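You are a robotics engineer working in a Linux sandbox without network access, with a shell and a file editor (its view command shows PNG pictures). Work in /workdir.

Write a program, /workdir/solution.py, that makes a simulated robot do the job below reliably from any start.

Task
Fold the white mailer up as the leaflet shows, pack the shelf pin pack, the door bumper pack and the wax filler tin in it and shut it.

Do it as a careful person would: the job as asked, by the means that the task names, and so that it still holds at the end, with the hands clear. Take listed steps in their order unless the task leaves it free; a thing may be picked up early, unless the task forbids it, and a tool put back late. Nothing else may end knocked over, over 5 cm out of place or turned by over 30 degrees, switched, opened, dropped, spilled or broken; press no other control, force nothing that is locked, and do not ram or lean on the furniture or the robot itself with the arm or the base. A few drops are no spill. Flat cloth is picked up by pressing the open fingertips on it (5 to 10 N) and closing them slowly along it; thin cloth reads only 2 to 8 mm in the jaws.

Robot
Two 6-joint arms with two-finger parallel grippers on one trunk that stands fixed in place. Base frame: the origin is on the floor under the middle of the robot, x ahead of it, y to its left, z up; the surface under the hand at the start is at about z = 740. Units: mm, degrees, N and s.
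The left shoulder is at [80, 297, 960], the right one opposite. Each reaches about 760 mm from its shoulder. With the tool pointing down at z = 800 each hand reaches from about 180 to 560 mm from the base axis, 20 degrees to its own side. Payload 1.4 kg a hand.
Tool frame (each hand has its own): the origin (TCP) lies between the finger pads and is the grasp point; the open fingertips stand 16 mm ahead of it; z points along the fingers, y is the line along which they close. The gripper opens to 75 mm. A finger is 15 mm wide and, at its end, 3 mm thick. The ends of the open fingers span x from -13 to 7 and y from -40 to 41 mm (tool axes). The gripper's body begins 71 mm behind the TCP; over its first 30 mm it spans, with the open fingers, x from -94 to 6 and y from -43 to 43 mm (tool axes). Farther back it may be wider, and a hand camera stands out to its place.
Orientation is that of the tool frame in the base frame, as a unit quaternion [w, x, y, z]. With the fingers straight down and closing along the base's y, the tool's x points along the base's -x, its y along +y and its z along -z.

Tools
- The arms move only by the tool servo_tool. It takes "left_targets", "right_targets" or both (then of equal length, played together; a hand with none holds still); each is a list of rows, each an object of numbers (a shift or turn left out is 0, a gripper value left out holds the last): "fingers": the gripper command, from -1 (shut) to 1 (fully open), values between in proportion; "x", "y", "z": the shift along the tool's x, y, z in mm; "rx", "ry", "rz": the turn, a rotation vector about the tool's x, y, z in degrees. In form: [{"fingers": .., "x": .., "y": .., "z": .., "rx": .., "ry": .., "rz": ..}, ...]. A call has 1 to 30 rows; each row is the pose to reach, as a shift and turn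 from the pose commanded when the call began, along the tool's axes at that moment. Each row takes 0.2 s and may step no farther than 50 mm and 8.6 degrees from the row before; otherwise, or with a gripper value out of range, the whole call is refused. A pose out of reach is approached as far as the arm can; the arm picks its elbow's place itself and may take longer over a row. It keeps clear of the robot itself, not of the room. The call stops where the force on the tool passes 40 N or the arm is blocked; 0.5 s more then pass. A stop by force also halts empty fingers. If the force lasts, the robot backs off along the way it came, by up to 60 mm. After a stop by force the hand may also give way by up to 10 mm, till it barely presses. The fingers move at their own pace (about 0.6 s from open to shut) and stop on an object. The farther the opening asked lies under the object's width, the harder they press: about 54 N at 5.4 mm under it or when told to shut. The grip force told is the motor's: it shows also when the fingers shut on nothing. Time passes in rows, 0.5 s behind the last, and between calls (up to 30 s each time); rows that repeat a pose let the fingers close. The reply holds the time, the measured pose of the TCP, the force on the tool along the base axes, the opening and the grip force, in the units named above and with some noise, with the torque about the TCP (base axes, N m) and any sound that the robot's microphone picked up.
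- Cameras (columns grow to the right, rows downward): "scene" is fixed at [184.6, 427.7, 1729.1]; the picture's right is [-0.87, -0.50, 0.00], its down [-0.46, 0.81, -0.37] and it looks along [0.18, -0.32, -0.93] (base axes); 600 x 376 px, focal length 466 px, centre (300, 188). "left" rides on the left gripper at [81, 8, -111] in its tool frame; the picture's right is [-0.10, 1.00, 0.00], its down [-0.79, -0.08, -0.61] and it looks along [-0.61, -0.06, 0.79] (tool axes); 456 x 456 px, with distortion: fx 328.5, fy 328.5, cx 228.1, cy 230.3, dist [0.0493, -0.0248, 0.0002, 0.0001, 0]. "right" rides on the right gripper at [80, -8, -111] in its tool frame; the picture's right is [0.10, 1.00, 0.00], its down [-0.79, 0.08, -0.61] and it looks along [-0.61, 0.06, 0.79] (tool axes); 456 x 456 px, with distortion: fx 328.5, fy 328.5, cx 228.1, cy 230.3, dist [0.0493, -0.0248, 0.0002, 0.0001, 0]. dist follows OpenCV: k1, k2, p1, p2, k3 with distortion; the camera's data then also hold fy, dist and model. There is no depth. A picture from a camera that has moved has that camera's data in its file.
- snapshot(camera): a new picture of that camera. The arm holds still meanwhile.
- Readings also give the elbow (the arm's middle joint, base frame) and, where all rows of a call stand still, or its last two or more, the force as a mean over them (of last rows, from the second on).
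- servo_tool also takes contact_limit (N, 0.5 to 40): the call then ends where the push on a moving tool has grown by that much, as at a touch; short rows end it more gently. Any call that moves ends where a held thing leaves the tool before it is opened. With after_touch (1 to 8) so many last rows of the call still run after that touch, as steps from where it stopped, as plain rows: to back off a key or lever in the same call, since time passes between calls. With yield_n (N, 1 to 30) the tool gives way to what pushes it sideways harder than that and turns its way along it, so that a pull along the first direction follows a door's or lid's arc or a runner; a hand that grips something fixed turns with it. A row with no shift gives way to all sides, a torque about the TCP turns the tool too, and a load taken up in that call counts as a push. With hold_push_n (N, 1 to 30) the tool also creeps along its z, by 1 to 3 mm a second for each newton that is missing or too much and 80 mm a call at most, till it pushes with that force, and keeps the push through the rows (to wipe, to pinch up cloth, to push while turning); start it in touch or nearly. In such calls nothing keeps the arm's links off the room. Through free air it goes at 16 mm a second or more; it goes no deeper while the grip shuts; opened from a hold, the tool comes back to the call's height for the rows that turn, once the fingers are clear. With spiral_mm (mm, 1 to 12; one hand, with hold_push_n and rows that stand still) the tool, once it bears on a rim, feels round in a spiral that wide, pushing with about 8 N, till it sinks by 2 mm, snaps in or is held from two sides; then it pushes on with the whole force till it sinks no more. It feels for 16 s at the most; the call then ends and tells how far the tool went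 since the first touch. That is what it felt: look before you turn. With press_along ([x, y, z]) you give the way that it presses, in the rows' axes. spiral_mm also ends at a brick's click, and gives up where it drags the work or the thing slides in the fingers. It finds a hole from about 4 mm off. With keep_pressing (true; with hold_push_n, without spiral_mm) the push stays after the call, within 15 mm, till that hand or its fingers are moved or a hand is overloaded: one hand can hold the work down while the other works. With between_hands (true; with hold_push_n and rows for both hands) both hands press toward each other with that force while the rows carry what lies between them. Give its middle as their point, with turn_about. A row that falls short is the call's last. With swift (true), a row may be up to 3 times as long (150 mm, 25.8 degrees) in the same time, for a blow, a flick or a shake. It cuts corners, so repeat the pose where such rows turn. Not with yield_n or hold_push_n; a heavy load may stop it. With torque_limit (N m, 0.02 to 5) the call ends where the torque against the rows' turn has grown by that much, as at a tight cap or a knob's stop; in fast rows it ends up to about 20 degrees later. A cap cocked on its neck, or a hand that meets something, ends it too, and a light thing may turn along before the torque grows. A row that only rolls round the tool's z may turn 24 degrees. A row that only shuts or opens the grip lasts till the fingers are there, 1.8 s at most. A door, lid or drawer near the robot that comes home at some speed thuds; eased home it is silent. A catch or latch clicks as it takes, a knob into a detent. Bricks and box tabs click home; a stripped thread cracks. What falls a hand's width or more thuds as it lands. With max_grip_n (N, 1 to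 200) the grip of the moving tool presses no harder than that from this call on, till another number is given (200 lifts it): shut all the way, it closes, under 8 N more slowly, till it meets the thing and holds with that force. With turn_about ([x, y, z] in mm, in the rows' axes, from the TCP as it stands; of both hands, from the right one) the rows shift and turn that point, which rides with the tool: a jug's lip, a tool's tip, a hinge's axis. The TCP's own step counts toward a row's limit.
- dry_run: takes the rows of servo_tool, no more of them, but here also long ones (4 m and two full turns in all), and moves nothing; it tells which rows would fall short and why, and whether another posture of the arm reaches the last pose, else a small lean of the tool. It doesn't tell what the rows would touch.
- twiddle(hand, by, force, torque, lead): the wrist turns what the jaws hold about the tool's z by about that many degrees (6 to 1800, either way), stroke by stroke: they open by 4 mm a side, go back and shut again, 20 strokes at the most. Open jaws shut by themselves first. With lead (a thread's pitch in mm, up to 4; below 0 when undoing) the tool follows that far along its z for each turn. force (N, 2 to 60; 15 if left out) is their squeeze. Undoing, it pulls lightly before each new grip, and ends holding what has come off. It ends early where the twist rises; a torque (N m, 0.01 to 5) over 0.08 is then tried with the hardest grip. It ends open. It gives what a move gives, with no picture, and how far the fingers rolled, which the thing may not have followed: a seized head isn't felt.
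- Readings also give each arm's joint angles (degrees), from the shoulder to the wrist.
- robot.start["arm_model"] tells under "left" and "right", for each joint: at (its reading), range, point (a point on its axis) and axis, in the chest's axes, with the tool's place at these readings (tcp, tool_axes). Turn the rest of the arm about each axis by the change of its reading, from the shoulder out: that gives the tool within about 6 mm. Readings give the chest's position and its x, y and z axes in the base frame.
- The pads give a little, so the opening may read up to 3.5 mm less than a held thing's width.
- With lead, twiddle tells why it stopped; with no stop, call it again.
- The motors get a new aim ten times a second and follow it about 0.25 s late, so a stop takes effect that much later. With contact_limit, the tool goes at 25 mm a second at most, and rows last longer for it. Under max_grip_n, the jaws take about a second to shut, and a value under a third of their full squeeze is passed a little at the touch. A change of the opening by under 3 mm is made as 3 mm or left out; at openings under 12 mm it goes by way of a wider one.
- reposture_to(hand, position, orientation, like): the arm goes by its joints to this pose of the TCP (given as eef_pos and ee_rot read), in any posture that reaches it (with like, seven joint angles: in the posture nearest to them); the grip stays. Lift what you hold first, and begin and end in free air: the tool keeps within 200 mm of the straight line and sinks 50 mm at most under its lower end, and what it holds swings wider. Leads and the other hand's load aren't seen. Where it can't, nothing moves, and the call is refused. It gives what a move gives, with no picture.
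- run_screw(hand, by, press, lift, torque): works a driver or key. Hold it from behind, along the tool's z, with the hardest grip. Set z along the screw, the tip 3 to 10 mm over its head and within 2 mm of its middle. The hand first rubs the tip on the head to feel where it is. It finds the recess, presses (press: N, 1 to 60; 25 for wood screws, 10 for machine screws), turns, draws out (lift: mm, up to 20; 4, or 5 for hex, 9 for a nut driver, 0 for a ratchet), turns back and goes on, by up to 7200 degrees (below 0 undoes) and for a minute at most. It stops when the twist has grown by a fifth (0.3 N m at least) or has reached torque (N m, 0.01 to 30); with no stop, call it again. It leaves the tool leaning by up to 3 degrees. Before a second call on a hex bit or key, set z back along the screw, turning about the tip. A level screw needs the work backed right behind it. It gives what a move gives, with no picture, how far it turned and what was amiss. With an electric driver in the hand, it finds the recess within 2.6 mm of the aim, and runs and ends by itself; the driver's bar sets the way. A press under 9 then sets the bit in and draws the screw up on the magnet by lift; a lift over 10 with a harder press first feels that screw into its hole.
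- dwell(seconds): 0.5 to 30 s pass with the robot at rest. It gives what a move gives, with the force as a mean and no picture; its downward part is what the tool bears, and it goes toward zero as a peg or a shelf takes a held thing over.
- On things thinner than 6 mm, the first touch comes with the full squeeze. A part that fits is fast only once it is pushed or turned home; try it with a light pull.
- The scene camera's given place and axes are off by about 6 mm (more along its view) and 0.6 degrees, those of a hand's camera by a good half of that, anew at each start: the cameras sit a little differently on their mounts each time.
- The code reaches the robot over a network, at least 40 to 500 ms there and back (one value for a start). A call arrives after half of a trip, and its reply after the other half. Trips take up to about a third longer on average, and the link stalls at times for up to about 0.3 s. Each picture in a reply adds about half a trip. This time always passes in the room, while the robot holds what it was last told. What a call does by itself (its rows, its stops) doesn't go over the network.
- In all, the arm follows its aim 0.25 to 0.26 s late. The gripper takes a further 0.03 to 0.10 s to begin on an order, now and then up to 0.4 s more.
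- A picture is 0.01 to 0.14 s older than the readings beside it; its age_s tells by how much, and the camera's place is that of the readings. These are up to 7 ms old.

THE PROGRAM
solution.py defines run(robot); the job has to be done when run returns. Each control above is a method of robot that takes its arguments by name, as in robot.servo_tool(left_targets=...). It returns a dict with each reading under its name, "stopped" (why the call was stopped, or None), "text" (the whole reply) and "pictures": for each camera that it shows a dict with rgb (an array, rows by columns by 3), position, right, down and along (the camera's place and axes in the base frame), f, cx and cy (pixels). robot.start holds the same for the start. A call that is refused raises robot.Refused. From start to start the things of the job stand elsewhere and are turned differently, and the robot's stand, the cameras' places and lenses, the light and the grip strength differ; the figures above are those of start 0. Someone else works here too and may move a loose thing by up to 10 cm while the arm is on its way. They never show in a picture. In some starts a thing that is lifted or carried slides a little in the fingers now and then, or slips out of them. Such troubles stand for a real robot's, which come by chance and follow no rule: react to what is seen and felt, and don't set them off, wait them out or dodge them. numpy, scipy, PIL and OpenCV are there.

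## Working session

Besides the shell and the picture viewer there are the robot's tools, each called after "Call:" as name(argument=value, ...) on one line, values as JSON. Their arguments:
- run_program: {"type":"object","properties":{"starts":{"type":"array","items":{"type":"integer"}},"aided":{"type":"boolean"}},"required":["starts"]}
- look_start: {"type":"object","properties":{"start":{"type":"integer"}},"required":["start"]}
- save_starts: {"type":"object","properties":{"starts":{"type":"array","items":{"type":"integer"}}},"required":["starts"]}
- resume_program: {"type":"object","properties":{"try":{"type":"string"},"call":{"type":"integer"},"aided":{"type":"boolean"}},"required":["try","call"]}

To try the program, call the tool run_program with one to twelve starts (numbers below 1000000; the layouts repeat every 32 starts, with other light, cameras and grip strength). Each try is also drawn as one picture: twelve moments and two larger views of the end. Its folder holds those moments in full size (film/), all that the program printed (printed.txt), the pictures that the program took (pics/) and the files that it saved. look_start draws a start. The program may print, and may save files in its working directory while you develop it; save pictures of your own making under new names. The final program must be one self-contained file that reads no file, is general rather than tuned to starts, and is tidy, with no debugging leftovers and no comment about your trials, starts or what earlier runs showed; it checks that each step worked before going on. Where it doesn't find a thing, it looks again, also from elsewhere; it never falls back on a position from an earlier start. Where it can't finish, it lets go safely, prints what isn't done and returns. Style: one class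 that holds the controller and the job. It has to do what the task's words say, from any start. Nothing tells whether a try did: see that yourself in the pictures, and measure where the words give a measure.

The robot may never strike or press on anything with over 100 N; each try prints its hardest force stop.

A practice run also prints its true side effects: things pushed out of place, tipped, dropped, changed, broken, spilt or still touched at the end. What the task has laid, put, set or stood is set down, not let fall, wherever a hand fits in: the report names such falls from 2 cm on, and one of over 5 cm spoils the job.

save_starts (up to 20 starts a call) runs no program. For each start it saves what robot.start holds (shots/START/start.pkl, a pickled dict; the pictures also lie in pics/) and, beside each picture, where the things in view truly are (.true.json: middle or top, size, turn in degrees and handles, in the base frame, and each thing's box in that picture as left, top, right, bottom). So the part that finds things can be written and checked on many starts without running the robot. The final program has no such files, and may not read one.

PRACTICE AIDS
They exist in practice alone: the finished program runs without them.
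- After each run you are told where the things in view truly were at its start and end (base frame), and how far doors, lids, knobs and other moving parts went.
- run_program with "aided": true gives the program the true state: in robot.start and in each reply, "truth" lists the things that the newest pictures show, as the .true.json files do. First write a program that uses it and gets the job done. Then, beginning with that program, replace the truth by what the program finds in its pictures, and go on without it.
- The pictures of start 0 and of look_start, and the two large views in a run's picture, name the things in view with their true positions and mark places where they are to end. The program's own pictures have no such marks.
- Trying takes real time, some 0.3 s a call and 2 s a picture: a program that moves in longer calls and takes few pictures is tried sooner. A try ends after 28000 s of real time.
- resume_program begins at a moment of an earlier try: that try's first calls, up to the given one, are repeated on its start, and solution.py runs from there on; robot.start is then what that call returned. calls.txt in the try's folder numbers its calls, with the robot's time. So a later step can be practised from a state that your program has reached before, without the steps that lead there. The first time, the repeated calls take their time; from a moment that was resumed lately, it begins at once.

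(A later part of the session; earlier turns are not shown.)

```bash
cd /workdir && wc -l src/*.py
```

```text
  213 src/a_math.py
  128 src/a_sight.py
  268 src/b_motion.py
  356 src/c_vision.py
  455 src/d_steps.py
   90 src/dev.py
  162 src/e_pack.py
  217 src/f_lid.py
 1889 total
```

```bash
cd /workdir && cat src/b_motion.py
```

```text
class Job:
    def __init__(self, robot):
        self.robot = robot
        self.reply = robot.start
        self.bracket = {h: inv(self.read(h)) @ self.given(robot.start['pictures'][h]) for h in SIGN}
        self.error = {'scene': np.zeros(6), L: np.zeros(18), R: np.zeros(18)}   # of camera, joints and shoulder
        self.stand = {h: self.footing(h) for h in SIGN}
        self.sent = {h: self.read(h) for h in SIGN}       # the pose that the robot was last told
        self.q = {h: self.joints(h) for h in SIGN}        # the joint angles last aimed at
        self.way = {h: np.zeros(6) for h in SIGN}         # the way that each joint last went
        self.trim = {h: np.zeros(6) for h in SIGN}
        self.force = {h: np.zeros(3) for h in SIGN}       # what each hand is to press with ...
        self.contact = {h: TIP for h in SIGN}             # ... at this point of the tool
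        self.gap = {h: 75.0 for h in SIGN}
        self.told = dict.fromkeys(SIGN)                   # the opening that the robot was last told
        self.heard = ''
        self.bench = (385, 170, -90)                      # where both hands reach the mailer best
        self.box = flat(*self.bench)
        self.angle = dict.fromkeys(PANELS, 0.0)
        self.doubt = {}                                   # how far off the angle of each bent flap may be
        self.things = {}                                  # name: (x, y, yaw) of what is still to be packed
        self.load = None                                  # the thing in the right hand and the pose that took it
        self.near = self.far = self.left = self.right = 0     # how far the table is known to be free

    # ---------------------------------------------------------------- arms

    def read(self, hand):
        w, x, y, z = self.reply[hand + '_ee_rot']
        return pose(Rotation.from_quat([x, y, z, w]).as_matrix(), self.reply[hand + '_eef_pos'])

    def joints(self, hand, read=None):
        """The joint angles behind the play in the gears, for a pose as the motors tell it."""
        q = inverse(hand, self.read(hand) if read is None else read)[0]
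        return q - BACKLASH * np.clip(2 * (inverse(hand, self.sent[hand])[0] - q) / STICTION, -1, 1)

    def footing(self, hand):
        """Where the arm truly stands. Its errors are counted about the tool's home, as they cancel there."""
        told, bent = (forward(hand, HOME + offset)[:3, 3] for offset in (0, self.error[hand][6:12]))
        return shift(*told) @ awry(self.error[hand][12:]) @ ry(-0.65) @ shift(*-bent)

    def limbs(self, hand, q):
        """True frames of the joints and of the tool."""
        return self.stand[hand] @ links(hand, HOME + GEARING * (q - HOME) + self.error[hand][6:12])

    def place(self, hand, q):
        return self.limbs(hand, q)[-1]

    def reach(self, hand, T):
        """Joint angles that truly give a tool pose, and how much room is left to any limit of the arm."""
        q, room = inverse(hand, inv(self.stand[hand]) @ T)
        q = HOME + (q - HOME - self.error[hand][6:12]) / GEARING
        return q, min(room, (q - LIMITS[:, 0]).min(), (LIMITS[:, 1] - q).min())

    def actual(self, hand):
        return self.place(hand, self.joints(hand))

    def aim(self, hand):
        return self.place(hand, self.q[hand])

    def opening(self, hand):
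        return self.reply[hand + '_finger_gap']

    def solve(self, hand, T):
        """Joint angles for a tool pose. At the edge of the reach the tool leans a little about its fingertips."""
        tip = apply(T, TIP)
        pivot = shift(*tip) @ rz(heading(tip[:2] - (60, 300 * SIGN[hand])))
        for lean in sorted(range(-14, 15), key=abs):
            q, room = self.reach(hand, pivot @ ry(lean) @ inv(pivot) @ T)
            if room >= 1:
                return q
        raise Trouble(f'the {hand} hand cannot reach {tip.round()}')

    def choose(self, hand, options, poses, room=6, over=0):
        """The first option whose poses the hand reaches with room to spare and with its body
        that much over the table, else the roomiest."""
        return max(options, key=lambda option: min(
            room, *(min(self.reach(hand, T)[1], headroom(T) - over) for T in poses(*option))))

    def play(self, paths, gaps=None, forces=None, **options):
        """Runs paths of joint angles. The aims lead the soft joints by their friction
        and by what it takes to press with the wanted force."""
        aims, fingers = {}, {}
        for hand, path in paths.items():
            before = self.force[hand]
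            after = np.array((forces or {}).get(hand, before), float)
            aims[hand] = [inverse(hand, self.sent[hand])[0]]
            for i, q in enumerate(path):
                last = self.force[hand]
                self.force[hand] = before + (after - before) * min(1, (i + 1) / np.clip(len(path) - 1, 1, 3))
                self.way[hand] = np.clip(self.way[hand] + (q - self.q[hand]) / 0.2, -1, 1)
                self.q[hand] = q
                J = jacobian(hand, q, self.contact[hand])
                give = np.degrees(np.r_[self.force[hand] @ J[:, :3], min(last, self.force[hand], key=norm) @ J[:, 3:]] / STIFFNESS)
                aim = q + STICTION * self.way[hand] + self.trim[hand] + give
                for _ in range(20 if norm(give) else 0):  # the robot takes no aim in its bench or far from the tool
                    far = norm((forward(hand, aim) - forward(hand, q))[:3, 3]) > 128
                    if not far and clearance({hand: aim}) > 4:
                        break
                    aim -= give / 20 * np.repeat([far, 1], 3)
                aims[hand].append(np.clip(aim, LIMITS[:, 0] + 1, LIMITS[:, 1] - 1))
            wanted = (gaps or {}).get(hand)
            fingers[hand] = np.broadcast_to(self.gap[hand] if wanted is None else wanted, len(path))
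            self.gap[hand] = fingers[hand][-1]
        self.stream([{h: (forward(h, aims[h][i + 1]), fingers[h][i]) for h in paths}
                     for i in range(len(path))], options)

    def stream(self, rows, options):
        """Sends rows of {hand: (pose, opening)} in as many calls as it takes. A stop makes both
        hands forget their aims; after a harmless one they take them up again."""
        idle = {h: (self.sent[h], self.gap[h]) for h in SIGN if h not in rows[0]}
        for _ in range(40):
            fine, before = [], self.sent
            for row in rows:
                steps = [inv(before[h]) @ T for h, (T, _) in row.items()]
                n = int(max(max(norm(D[:3, 3]) / 45, norm(turn_of(D)) / 8.2) for D in steps)) + 1
                fine += [{h: (blend(before[h], T, (i + 1) / n), gap) for h, (T, gap) in row.items()} for i in range(n)]
                before = {h: T for h, (T, _) in row.items()}
            targets = {}
            for row in fine[:30]:
                for hand, (T, gap) in row.items():
                    D = inv(self.sent[hand]) @ T
                    values = dict(zip(('x', 'y', 'z', 'rx', 'ry', 'rz'), map(float, [*D[:3, 3], *turn_of(D)])))
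                    if hand not in idle and (gap != self.told[hand] or 'max_grip_n' in options):
                        values['fingers'], self.told[hand] = float(np.clip(gap / 37.5 - 1, -1, 1)), gap
                    targets.setdefault(hand + '_targets', []).append(values)
            self.reply = self.robot.servo_tool(**targets, **options)
            self.heard += self.reply.get('heard', '')
            stopped = self.reply['stopped']
            short = [key for key in self.reply if 'out of reach' in key]
            done = min(30, len(fine))
            self.sent.update({hand: T for hand, (T, _) in fine[done - 1].items()})
            lost = [hand for hand in SIGN if stopped or any(hand in key for key in short)]
            self.sent.update({hand: self.read(hand) for hand in lost})
            self.told.update(dict.fromkeys(lost))
            if short or (stopped and 'left the tool' not in stopped):
                for hand in lost:
                    self.q[hand], self.force[hand] = self.joints(hand), np.zeros(3)
                raise Trouble(stopped or f'{short[0]}: {self.reply[short[0]]}')
            rows = fine[done:]
            if stopped:
                found = re.search(r'row (\d+)', stopped)
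                rows = [{**idle, **row} for row in fine[min(int(found[1]) if found else done, len(fine) - 1):]]
                options = {key: value for key, value in options.items() if key != 'max_grip_n'}
            if not rows:
                return
        raise Trouble('a move does not come to its end')

    def move_both(self, goals, gaps=None, forces=None, step=30, swing=6, by_joints=False, wait=0, **options):
        """Leads each hand through its list of poses; an opening may be given for each pose."""
        gaps = gaps or {}
        paths, fingers = {h: [] for h in goals}, {h: [] for h in goals}
        at, opening = {h: self.aim(h) for h in goals}, dict(self.gap)
        for k in range(len(next(iter(goals.values())))):
            def between(h, t):
                if by_joints:
                    return self.place(h, (1 - t) * self.reach(h, at[h])[0] + t * self.solve(h, goals[h][k]))
                return blend(at[h], goals[h][k], t)

            parts = [inv(between(h, i / 4)) @ between(h, (i + 1) / 4) for h in goals for i in range(4)]
            n = int(4 * max(max(norm(D[:3, 3]) / step, norm(turn_of(D)) / swing) for D in parts) - 1e-3) + 1
            for h in goals:
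                paths[h] += [self.solve(h, between(h, (i + 1) / n)) for i in range(n)]
                if np.ndim(gaps.get(h)):
                    fingers[h] += list(np.linspace(opening[h], gaps[h][k], n + 1)[1:])
                    opening[h] = gaps[h][k]
                else:
                    fingers[h] += [self.gap[h] if gaps.get(h) is None else gaps[h]] * n
                at[h] = goals[h][k]
        self.play({h: p + p[-1:] * wait for h, p in paths.items()},
                  {h: f + f[-1:] * wait for h, f in fingers.items()}, forces, **options)

    def move(self, hand, poses, gap=None, force=None, **options):
        self.move_both({hand: poses if isinstance(poses, list) else [poses]}, {hand: gap},
                       None if force is None else {hand: force}, **options)

    def press(self, hand, down, rows=4):
        self.play({hand: [self.q[hand]] * rows}, forces={hand: (0, 0, -down)})

    def fingers(self, hand, gap, rows=2, **options):
        self.play({hand: [self.q[hand]] * rows}, {hand: gap}, **options)

    def dwell(self, seconds):
        """A crease that is held for a while keeps more of its bend."""
        self.reply = self.robot.dwell(seconds=seconds)
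        self.heard += self.reply.get('heard', '')

    def grip(self, hand, newtons):
        """Shuts the fingers where they are and tells the opening."""
        self.fingers(hand, 0, rows=4, max_grip_n=newtons)
        return self.opening(hand)

    def settle(self, hand):
        """Works off what is left of the hand's error in free air."""
        for _ in range(2):
            if norm(apply(self.actual(hand), TIP) - apply(self.aim(hand), TIP)) < 1.2:
                return
            error = self.q[hand] - self.joints(hand)
            slack = inverse(hand, self.sent[hand])[0] - self.joints(hand)
            self.way[hand] = np.where(abs(error) > 0.08, np.sign(error), np.clip(slack / STICTION, -1, 1))
            self.trim[hand] += np.where(error * slack > 0, np.clip(slack - STICTION * self.way[hand], -1, 1)
                                        * (abs(slack) > STICTION), 0)
            self.play({hand: [self.q[hand]]})

    def relax(self, hand):
        """Aims the hand at where it is, so that it no longer strains at what it touches."""
        self.q[hand], self.way[hand], self.trim[hand] = self.joints(hand), np.zeros(6), np.zeros(6)
        self.play({hand: [self.q[hand]] * 2}, forces={hand: (0, 0, 0)})

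    def close_in(self, goals, most):
        """Moves the aims on by what the loaded fingertips fall short of their goals."""
        for _ in range(2):
            lag = {h: apply(T, TIP) - apply(self.actual(h), TIP) for h, T in goals.items()}
            self.move_both({h: [shift(*np.clip(lag[h], -np.array(most), most)) @ self.aim(h)] for h in goals}, step=8, wait=1)

    def raised(self, T, height):
        return shift(z=max(0, TABLE + height - apply(T, TIP)[2])) @ T

    def travel(self, goals, gaps=None, height=100, **options):
        """Takes hands up to a height, across and down to their goals; round by their own
        sides where the direct way is too narrow."""
        for hand in goals:
            self.trim[hand], self.contact[hand] = np.zeros(6), TIP
        if any(norm(self.force[h]) or apply(self.aim(h), TIP)[2] < TABLE + height - 5 for h in goals):
            self.move_both({h: [self.raised(self.aim(h), height)] for h in goals}, forces={h: (0, 0, 0) for h in goals})
        stops = {h: [self.raised(T, height), T] for h, T in goals.items()}
        over = {h: self.solve(h, stops[h][0]) for h in goals}
        room = [clearance({**self.q, **{h: (1 - t) * self.q[h] + t * over[h] for h in goals}}) for t in np.linspace(0, 1, 15)]
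        if min(room) < min(room[0], room[-1], 8) - 3:
            stops = {h: [self.aside(h)] + stops[h] for h in goals}
        self.move_both(stops, gaps, step=42, swing=8, by_joints=True, **options)

    def aside(self, hand):
        return shift(270, 400 * SIGN[hand], TABLE + 200) @ tool(180)

    def park(self, *hands, height=100):
        self.travel({h: self.aside(h) for h in hands}, height=height)

    # ---------------------------------------------------------------- the mailer's geometry

    def hinge(self, name, angle=None, box=None):
        """Frame of a panel's crease."""
        parent, frame, _ = PANELS[name]
        if parent is None:
            return (self.box if box is None else box) @ frame
        return self.panel(parent, angle, box) @ frame

    def panel(self, name, angle=None, box=None):
        return self.hinge(name, angle, box) @ ry(-(angle or self.angle)[name])

    def touches(self, hand, postures, margin):
        """Whether an arm comes that near to a raised flap in any of these postures."""
        balls = [spheres(hand, self.limbs(hand, q)) for q in postures]
        middles, radii = np.vstack([p for p, _ in balls]), np.hstack([r + margin for _, r in balls])
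        for name, (_, _, outline) in PANELS.items():
            frame = self.panel(name)
            p = apply(inv(frame), middles)
            beyond = np.maximum(0, np.maximum(np.min(outline, 0) - p[:, :2], p[:, :2] - np.max(outline, 0)))
            if frame[2, 2] < 0.99 and (np.hypot(norm(beyond), p[:, 2]) < radii).any():
                return True
        return False

    def across(self, H, x, z, tilt, along=0, lean=0, aside=0):
        """Tool pose that closes across the crease H. The point `aside` from the middle of the
        fingertips toward the crease's parent lies at (x, z), and `along` farther from the robot
        than the crease's origin. The body tilts over the parent and leans toward the robot."""
        away = np.sign(H[0, 1] - H[1, 1] / 3)
        return H @ shift(x, along * away, z) @ ry(-tilt) @ shift(aside) @ tool(-90 * away, lean, -90 * away)
```

```bash
cd /workdir && cat src/d_steps.py
```

```text
    # ---------------------------------------------------------------- moving the mailer

    def footprint(self, box):
        """Outlines of all panels, seen from above."""
        return [apply(self.panel(name, box=box), np.c_[outline, np.zeros(len(outline))])[:, :2].astype(np.float32)
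                for name, (_, _, outline) in PANELS.items()]

    def swept(self, path):
        return [outline for box in path for outline in self.footprint(box)]

    def route(self, start, stops):
        """Poses that lead the mailer through stops (x, y, yaw), kept between the robot's bench
        and whatever stands at the back of the table."""
        path, at = [], unflat(start)
        for stop in stops:
            change = np.array(stop) - at
            change[2] = wrap(change[2] - 30) + 30
            n = int(max(abs(change[2]) / 8, norm(change[:2]) / 25)) + 1
            for x, y, yaw in at + np.outer(np.arange(1, n + 1) / n, change):
                xs = np.vstack(self.footprint(flat(0, 0, yaw)))[:, 0]
                path.append(flat(np.clip(x, 176 - xs.min(), self.far - xs.max()), y, yaw))
            at = at + change
        return path

    def plan_turn(self):
        """A way for the blank to where the left hand can fold its front wall, as clear of the things as can be."""
        def merit(route):
            outlines = self.swept(route)
            return sum(min(room_at(place, outlines), 46) for place in self.things.values())

        x, y, yaw = unflat(self.box)
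        return max((self.route(self.box, [(x, aside, yaw)] * int(aside > y + 10)
                               + [(max(410, self.near + 70), aside, np.interp(aside, [150, 300], [-5, 20]))])
                    for aside in np.arange(150, self.left - 85, 15)), key=merit)

    def pointing(self, hand, p):
        """Tool pose that points down at p and leans toward the shoulder as far as the reach calls for."""
        back = np.array([60, 300 * SIGN[hand]]) - p[:2]
        return shift(*p) @ tool(heading(back) - 70 * SIGN[hand], np.interp(norm(back), [330, 680], [0, 52]), heading(back))

    def drag(self, path):
        """Slides the flat blank along as much of a path as two pressed fingertips can do at one go."""
        path, options = [self.box] + path, {}
        spots = [(x, y) for x in (-200, -125, -60, 0, 60, 125, 200) for y in (-95, -30, 30, 95, 185, 270)
                 if abs(x) <= (200 if abs(y) < 50 else 125 if y < 100 else 60 if y < 200 else 0)]
        for hand in SIGN:
            options[hand] = []
            for spot in spots:
                poses, balls = [], []
                for p in (apply(box, (*spot, 2)) for box in path):
                    q, room = self.reach(hand, self.pointing(hand, p))
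                    if room < 15 or clearance({hand: q}) < 20 or p[0] < self.near + 18 or p[1] > self.left - 15:
                        break
                    poses.append(self.place(hand, q))
                    balls.append(spheres(hand, links(hand, q)))
                options[hand].append((np.array(spot), poses, balls))
        best = (0, 0, None)
        for a, left, left_balls in options[L]:
            for b, right, right_balls in options[R]:
                gaps = [min((norm(p[:, None] - q) - r[:, None] - s).min(), p[0, 1] - q[0, 1] - 60)
                        for (p, r), (q, s) in zip(left_balls, right_balls)]
                n = np.argmax(np.array(gaps + [0]) < 25)
                best = max(best, (n, -abs(norm(a - b) - 240) - norm(a + b - (0, 90)) / 4, {L: left[:n], R: right[:n]}),
                           key=lambda choice: choice[:2])
        n, _, poses = best
        if n < 2:
            raise Trouble('the hands find no hold to slide the blank')
        self.travel({h: shift(z=14) @ poses[h][0] for h in SIGN}, {L: 0, R: 0}, max_grip_n=20)
        self.look(L, R)
        if norm(unflat(inv(path[0]) @ self.box)) > 8:
            return
        self.move_both({h: poses[h][:1] for h in SIGN}, step=5)
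        self.play({h: [self.q[h]] * 4 for h in SIGN}, forces={h: (0, 0, -7) for h in SIGN})
        with suppress(Trouble):
            for i in range(1, n, 3):
                goals = {h: poses[h][i:i + 3] for h in SIGN}
                ways = {h: unit(apply(goals[h][-1], TIP) - apply(poses[h][i - 1], TIP)) for h in SIGN}
                self.move_both(goals, forces={h: 4.5 * ways[h] - (0, 0, 7) for h in SIGN}, step=10, wait=1)
                self.box = path[min(i + 2, n - 1)]
                self.note(f'dragged {i}/{n}/{len(path)} {unflat(self.box)}', L)
                self.note('dragged', R)
        self.play({h: [self.joints(h)] * 2 for h in SIGN}, forces={h: (0, 0, 0) for h in SIGN})
        self.move_both({h: [self.raised(self.aim(h), 100)] for h in SIGN})
        self.look(L, R, doubt=14)

    def carry(self, hands, stops):
        """Slides the mailer through poses (x, y, yaw) by what the hands hold of it."""
        held, path, at = {h: inv(self.box) @ self.aim(h) for h in hands}, [self.box], unflat(self.box)
        for stop in stops:
            n = int(abs(stop[2] - at[2]) / 10) + 1
            path += [flat(*(at + (np.array(stop) - at) * (i + 1) / n)) for i in range(n)]
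            at = np.array(stop, float)
        self.move_both({h: [shift(z=3) @ B @ held[h] for B in path] + [path[-1] @ held[h]] for h in hands},
                       forces={h: (0, 0, 0) for h in hands}, step=16, swing=4)
        self.box = path[-1]

    def hold_down(self, hand, x, y, lean):
        """Pins the mailer to the table with shut fingertips at (x, y) of the box frame."""
        def at(height):
            return self.box @ shift(x, y, height) @ tool(-90, lean)

        self.approach(hand, lambda: at(14), 0, max_grip_n=20)
        self.move(hand, at(2), step=6)
        self.press(hand, 14)

    def take(self, hand, newtons, thickness=2.4):
        """Shuts the fingers on the faces of a flap or wall."""
        if abs(self.grip(hand, newtons) - thickness) > 1.3 + thickness / 6:
            raise Trouble(f'the {hand} hand has not got hold of the card')
        self.note('gripped', hand)

    def let_go(self, hand, gap=26, rise=45):
        if norm(self.force[hand]):
            self.relax(hand)
        self.fingers(hand, gap)
        self.move(hand, self.aim(hand) @ shift(z=-rise))

    # ---------------------------------------------------------------- folding

    def pinch_up(self, hand, name, width, tilt, along=0, lean=0):
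        """Creases a flap that lies on the table or stands at a slope: one fingertip presses on
        the crease, the other takes the flap's edge, and the hand tilts about the first."""
        start = self.angle[name]
        span = width * cos(start) + 2
        wide = min(74, span + (7 if start < 10 else 16))
        level, share = (-np.degrees(3 / wide), 0.25) if start < 10 else (2, 0)

        def at(t, gap, height=0.0):
            return self.across(self.hinge(name), -3, 0.5 + height, t, along, lean, gap / 2)

        self.approach(hand, lambda: at(level, wide, 16 + width * sin(start)), wide, flap=name, max_grip_n=16)
        self.move(hand, at(level, wide, 8), step=12)
        self.settle(hand)
        self.move(hand, at(level, wide), step=4)
        self.contact[hand] = apply(inv(at(level, wide)) @ at(level, 2 * share * wide), TIP)
        self.press(hand, 16, 5)
        if start < 10:
            self.move(hand, at(level, span - 2), gap=width - 4.5, wait=4)
        self.move(hand, at(level, span - 2), gap=0, wait=4, max_grip_n=11)
        self.note('pinched', hand)
        span = max(self.opening(hand) + 2, span - 8)
        self.contact[hand] = apply(inv(at(level, span)) @ at(level, 0), TIP)
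        self.move(hand, [at(t, span) for t in np.linspace(level, tilt, 9)[1:]], swing=4)
        self.note('tilted', hand)
        self.dwell(3)
        free = min(74, width + 12)
        self.move(hand, at(tilt, free), gap=75, force=(0, 0, -4), wait=1)
        self.move(hand, [at(tilt, free, 8), at(tilt / 2, free, 14), at(0, free, 18)], force=(0, 0, 0))
        self.move(hand, at(0, free, 60))
        self.bent(name, 0.6 * (start + tilt) - 7)
        self.measure(hand, name)

    def crease(self, hand, name, width, along, lean, least):
        """Pinches a flap up till it stays at some angle."""
        for _ in range(5):
            if self.angle[name] >= least:
                return
            self.pinch_up(hand, name, width, 66 if self.angle[name] >= 10 else 46 if least > 20 else 52, along, lean)
        raise Trouble(f'the {name} flap takes no crease')

    def take_flap(self, hand, name, depth, along, leans):
        """Takes a raised flap by its faces. Tells the hand's pose in the flap's frame, after the
        mailer's place and the flap's angle have been taken from it."""
        def at(more, lean, out=0.0):
            a = self.angle[name] + more
            return self.across(self.hinge(name), (depth + out) * cos(a), (depth + out) * sin(a), a - 90, along, lean)

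        way = self.choose(hand, list(product((2, 8, 14, 20), leans)), lambda *way: [at(*way, 36), at(*way)])
        self.travel({hand: at(*way, 36)}, {hand: 40}, 70)
        self.move(hand, at(*way), step=8)
        self.take(hand, 35)
        T = inv(self.hinge(name)) @ self.actual(hand)
        x, _, z = apply(T, TIP)
        self.angle[name] = heading([-T[0, 2], -T[2, 2]])
        self.box = shift(*(x - z * cos(self.angle[name]) / sin(self.angle[name])) * self.hinge(name)[:3, 0]) @ self.box
        return inv(self.panel(name)) @ self.actual(hand)

    def stand_up(self, hand, name, width, along, leans, least, most):
        """Folds a flap so far over that it springs back to upright."""
        self.crease(hand, name, width, along, leans[0], 34)
        peak = 154
        for _ in range(5):
            if least <= self.angle[name] <= most:
                return
            top = peak if self.angle[name] < least else most - 15
            held = self.take_flap(hand, name, width - 30, along, leans)
            H = self.hinge(name)
            self.move(hand, [H @ ry(-a) @ held for a in np.linspace(self.angle[name], top, 20)], force=(0, 0, -4), wait=1)
            self.note('over', hand)
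            self.dwell(8)
            self.move(hand, [H @ ry(-a) @ held for a in np.linspace(top, 92, 12)[1:]], force=(0, 0, 0))
            self.let_go(hand)
            self.bent(name, 88, 8)
            if name == 'front':
                for side in SIGN:
                    self.bent(side + ' front ear', -20, 8)
            self.measure(hand, name)
            if top == peak:
                peak = np.clip(peak + (87 - self.angle[name]) / 0.6, 140, 166)
        raise Trouble(f'the {name} flap does not stay upright')

    def twist_in(self, hand, name):
        """Takes an ear of the upright front wall from above and rolls it about its crease."""
        def at(a, rise=0.0):
            H = self.hinge(name)
            up = np.sign(H[2, 1])
            return H @ ry(-a) @ shift(34, up * (38 + rise)) @ rx(-90 * up) @ tool(180)

        self.approach(hand, lambda: at(self.angle[name], 45), 36, 93, name)
        self.move(hand, at(self.angle[name]), step=12)
        self.take(hand, 30)
        self.move(hand, [at(a) for a in np.linspace(self.angle[name], 154, 24)[1:]], swing=8, wait=1)
        self.note('over', hand)
        self.dwell(8)
        self.move(hand, [at(a) for a in np.linspace(154, 92, 10)[1:]], swing=8)
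        self.let_go(hand, 22)
        self.bent(name, 88, 8)
        self.measure(hand, name)

    def fin(self, hand, a, slant, back=0.0):
        """Tool pose that holds the back ear on the hand's side while the back wall stands at `a`."""
        aside = SIGN[hand] * (90 + 26 * cos(self.angle[hand + ' back ear']))
        return self.hinge('back') @ ry(-a) @ shift(30, aside, 26) @ ry(90 - slant) @ tool(180) @ shift(z=-back)

    def raise_back(self, hand):
        """Turns the back wall upright by the ear on the hand's side and keeps it there, pressed
        to the table. It takes two grips, as the wrist cannot follow a whole right angle."""
        def at(*where):
            return self.fin(hand, *where)

        for _ in range(4):
            start = self.angle['back']
            slant, = self.choose(hand, [(k,) for k in range(44, 92, 2)],
                                 lambda k: [at(start, k), self.raised(at(start, k, 36), 75)], room=4)
            top = min(92, 144 - slant)
            self.approach(hand, lambda: at(start, slant, 36), 30, height=75)
            self.move(hand, at(start, slant), step=8)
            self.take(hand, 50)
            self.contact[hand] = apply(inv(self.aim(hand)) @ self.hinge('back'), [0, 90 * SIGN[hand], 0])
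            self.move(hand, [at(a, slant) for a in np.linspace(start, top, 16)[1:]], force=(0, 0, -1), wait=1)
            self.note(f'raised {slant}', hand)
            if top == 92:
                return self.bent('back', 88, 4)
            self.dwell(5)
            self.bent('back', 0.6 * top - 6, 8)
            self.move(hand, [at(a, slant) for a in np.linspace(top, self.angle['back'], 7)[1:]], force=(0, 0, 0))
            self.let_go(hand, rise=36)
            self.measure(hand, 'back')
        raise Trouble('the back wall does not come up')

    def lift_side(self, hand):
        """Takes the creased inner wall by its faces and swings the whole side upright."""
        def at(a, most, lean, reach=36.0):
            slope = min(a + max(self.angle[hand + ' inner'] + 3, 34), most)
            x, z = 71.8 * cos(a) + reach * cos(slope), 71.8 * sin(a) + reach * sin(slope)
            return self.across(self.hinge(hand + ' outer'), x, z, slope - 90, 0, lean)

        if self.angle[hand + ' outer'] > 25:
            return self.approach(hand, lambda: self.across(self.hinge(hand + ' outer'), 50, 135, -20, 0, 24), 50, 135)
        way = self.choose(hand, list(product((104, 96, 89, 82), (24, 18, 30))),
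                          lambda *way: [at(0, *way, 90), at(0, *way), at(85, *way)], over=18)
        self.approach(hand, lambda: at(0, *way, 90), 28, flap=hand + ' inner')
        self.move(hand, at(0, *way), step=10)
        self.take(hand, 30)
        self.bent(hand + ' outer', 20, 2)
        self.move(hand, [at(a, *way) for a in range(5, 86, 5)], step=12)
        self.note(f'lifted {way}', hand)
        self.dwell(4)
        self.move(hand, [at(a, *way) for a in range(75, 44, -10)], step=14)
        self.fingers(hand, 50)
        self.move(hand, at(45, *way, 85))
        self.bent(hand + ' outer', 42, 6)
        self.bent(hand + ' top', 2)
        self.doubt[hand + ' top'], self.doubt[hand + ' inner'] = 2, 6

    def roll_side(self, hand):
        """One finger pushes the inner wall over the top while the other drops outside the outer
        wall; the palm then presses the tabs home as the jaws close on both walls."""
        self.look(hand)
        H, rest = self.hinge(hand + ' outer'), self.angle[hand + ' outer']
        bend = self.angle[hand + ' inner'] + self.angle[hand + ' top'] + 1

        def at(outer, bent, tilt, gap, lean, along, off=2.0):
            bent = max(bent, bend)
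            frame = ry(-outer) @ shift(65) @ ry(-bent / 4) @ shift(6.8) @ ry(-bent * 3 / 4)
            x, _, z = apply(frame, (50, 0, -off))
            return self.across(H, x, z, -tilt, along, lean, gap / 2)

        over = [(rest, bend, 45, 58, 25, 10, 22), (rest, bend, 48, 58, 28, 14), (60, bend + 3, 48, 60, 34, 20),
                (80, bend + 8, 46, 64, 40, 23), (92, 45, 42, 68, 45, 24), (93, 70, 30, 70, 47, 24), (93, 95, 16, 66, 47, 24),
                (92, 120, 6, 56, 47, 24), (91, 140, 0, 42, 47, 24), (90, 155, 0, 30, 47, 24)]
        self.move(hand, [shift(z=35) @ at(*over[0]), at(*over[0])], gap=58)
        self.move(hand, [at(*k) for k in over[1:]], gap=[k[3] for k in over[1:]], step=9, swing=4)
        self.note('rolled', hand)
        for part, angle in (('outer', 50), ('top', 30), ('inner', 75)):        # where they spring to if let go
            self.bent(f'{hand} {part}', angle)
        self.move(hand, self.across(H, -3.25, 16, 0, 24, 47), gap=[10], step=3, wait=2, force=(0, 0, -3), max_grip_n=50)
        for tries, lean in enumerate((0, 0, 2, 2, -6)):
            if lean and hand == L:
                crease = self.hinge('back')
                self.move(R, crease @ ry(lean) @ inv(crease) @ self.aim(R), wait=2)
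            if self.latch(hand, tries % 2):
                break
        else:
            raise Trouble(f'the {hand} side does not click into its slots')
        for part, angle in (('outer', 90), ('top', 80), ('inner', 100), ('front ear', 90), ('back ear', 90)):
            self.angle[f'{hand} {part}'] = angle
            self.doubt.pop(f'{hand} {part}', None)

    def latch(self, hand, squeezed):
        """Presses a rolled side down with the palm while the jaws guide its walls, just wide
        enough or lightly squeezing; tells whether it clicks."""
        def bear(newtons):
            sunk = apply(self.actual(hand), PALM)[2] - apply(T, PALM)[2]
            self.move(hand, shift(z=sunk) @ T, force=self.box[:3, :3] @ (0, newtons / 5, -newtons), wait=5)
            self.note(newtons, hand)

        self.heard = ''
        self.grip(hand, 50)
        self.note('shut', hand)
        self.relax(hand)
        self.relax(hand)
        self.fingers(hand, 15, 3)
        self.contact[hand] = PALM
        T = shift(*self.box[:3, 1] * (-36 - apply(inv(self.box) @ self.aim(hand), PALM)[1])) @ self.aim(hand)
        bear(6)
        for tries in range(5):
            if tries:
                self.fingers(hand, 15, 4)
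            self.fingers(hand, 0 if squeezed else 9.8, 8 if squeezed else 6, max_grip_n=4 if squeezed else 14)
            self.note('jaws', hand)
            if self.opening(hand) < 10.5 and self.reply[hand + '_grip_force'] < 10:
                break
        for newtons in (13, 18, 22, 25, 28, 31, 34, 37):
            if 'click' not in self.heard and norm(self.reply[hand + '_force']) < 31:
                bear(newtons)
        self.press(hand, 8, 4)
        return 'click' in self.heard

    def take_wall(self, hand):
        """Takes the finished side wall on the hand's side from above."""
        def at(rise=0.0):
            return self.across(self.hinge(hand + ' outer'), -3.4, 44 + rise, 0, -14, 26)

        self.approach(hand, lambda: at(40), 36)
        self.move(hand, at(), step=10)
        self.take(hand, 40, 8.6)

    # ---------------------------------------------------------------- the steps

    def step_calibrate(self):
        self.near = self.table_edge(self.calibrate())
        corners = np.vstack(self.footprint(self.box))
        self.far, self.left = max(corners[:, 0].max(), 685), max(corners[:, 1].max(), 340)
        self.bench = (385, np.clip(self.left - 200, 170, 205), -90)
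        self.find(*SIZES)
        self.right = min(np.median([y for _, y, _ in self.things.values()]), self.bench[1] - 285)

    def to_bench(self):
        return [(400, self.bench[1] + 30, -50), self.bench]

    def step_clear(self):
        """Puts aside the things that lie where the blank is to go."""
        enough = dict.fromkeys(self.things, 44)
        for _ in range(10):
            route = self.plan_turn()
            now, turning = self.footprint(self.box), self.swept(route)
            behind = np.float32([(520, -30), (900, -30), (900, 300), (520, 300)])       # the raised lid will bar this
            later = self.swept(self.route(route[-1], self.to_bench())) + [behind]
            name = next((name for name, place in self.things.items() if room_at(place, later) < enough[name]
                         or room_at(place, turning) < min(enough[name], room_at(place, now) - 4)), None)
            if name is None:
                return
            outlines = now + turning + later
            enough[name] = min(44, room_at(self.fetch(name, outlines), outlines) - 10)
        raise Trouble('there is no room to fold the blank')

    def step_turn(self):
        """Turns the blank till its front wall lies to the right, where the left hand can fold it."""
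        for _ in range(8):
            route = self.plan_turn()
            if (abs(unflat(inv(self.box) @ route[-1])) < (20, 30, 10)).all():
                return self.park(R)
            self.drag(route)
        raise Trouble('the blank does not turn')

    def step_front(self):
        self.stand_up(L, 'front', 64.3, -35, (0, 6, 12, 18), 84.5, 90)

    def step_carry(self):
        """Slides the blank by its front wall to where both hands reach it."""
        for _ in range(4):
            off = unflat(inv(flat(*self.bench)) @ self.box)
            if (abs(off) < (10, 12, 4)).all():
                return
            self.take_flap(L, 'front', 34, -35, (0, 6, 12, 18))
            self.carry([L], self.to_bench()[int(off[2] < 45):])
            self.let_go(L)
            self.doubt['front'] = 6
            self.look(L, doubt=8)
        raise Trouble('the blank does not get to its place')

    def step_front_ears(self):
        self.hold_down(R, 200, 25, 38)
        for name in (R + ' front ear', L + ' front ear'):
            for _ in range(3):
                if self.angle[name] < 75:
                    self.twist_in(L, name)
            if self.angle[name] < 75:
                raise Trouble(f'the {name} does not stay in')

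    def step_crease_sides(self):
        self.park(R)
        for side in (R, L):
            self.crease(L, side + ' inner', 65, 33, 10, 15)

    def step_back_ears(self):
        for side in (R, L):
            self.stand_up(L, side + ' back ear', 55.9, 34, (16, 22), 78, 97)

    def step_left_side(self):
        """Raises the back wall, hands it over to the right hand and rolls the left side round both ears."""
        if self.angle[L + ' outer'] == 90:
            return
        self.hold_down(R, 128, -25, 42)
        self.raise_back(L)
        self.press(L, 5)
        self.approach(R, lambda: self.fin(R, 90, 44, 50), 34, doubt=12)
        self.move(R, self.fin(R, 90, 44), step=8)
        self.take(R, 50)
        self.contact[R] = apply(inv(self.aim(R)) @ self.hinge('back'), [0, -90, 0])
        self.carry([L, R], [(412, self.bench[1], -90)])
        self.let_go(L)
        H = self.hinge('back')
        self.move(R, H @ ry(4) @ inv(H) @ self.aim(R), force=(0, 0, -10), wait=3)
        self.note('held', R)
        self.lift_side(L)
        self.roll_side(L)
        self.grip(L, 30)
        self.let_go(R)

    def step_right_side(self):
        """Holds the mailer by its finished side and rolls the other."""
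        if self.angle[R + ' outer'] == 90:
            return
        if self.gap[L]:
            self.take_wall(L)
        self.lift_side(R)
        self.carry([L], [(max(385, self.near + 50), 120, -90)])
        self.press(L, 10)
        self.roll_side(R)
        self.let_go(R, 24)
        self.let_go(L, 24)
        self.park(L)
```

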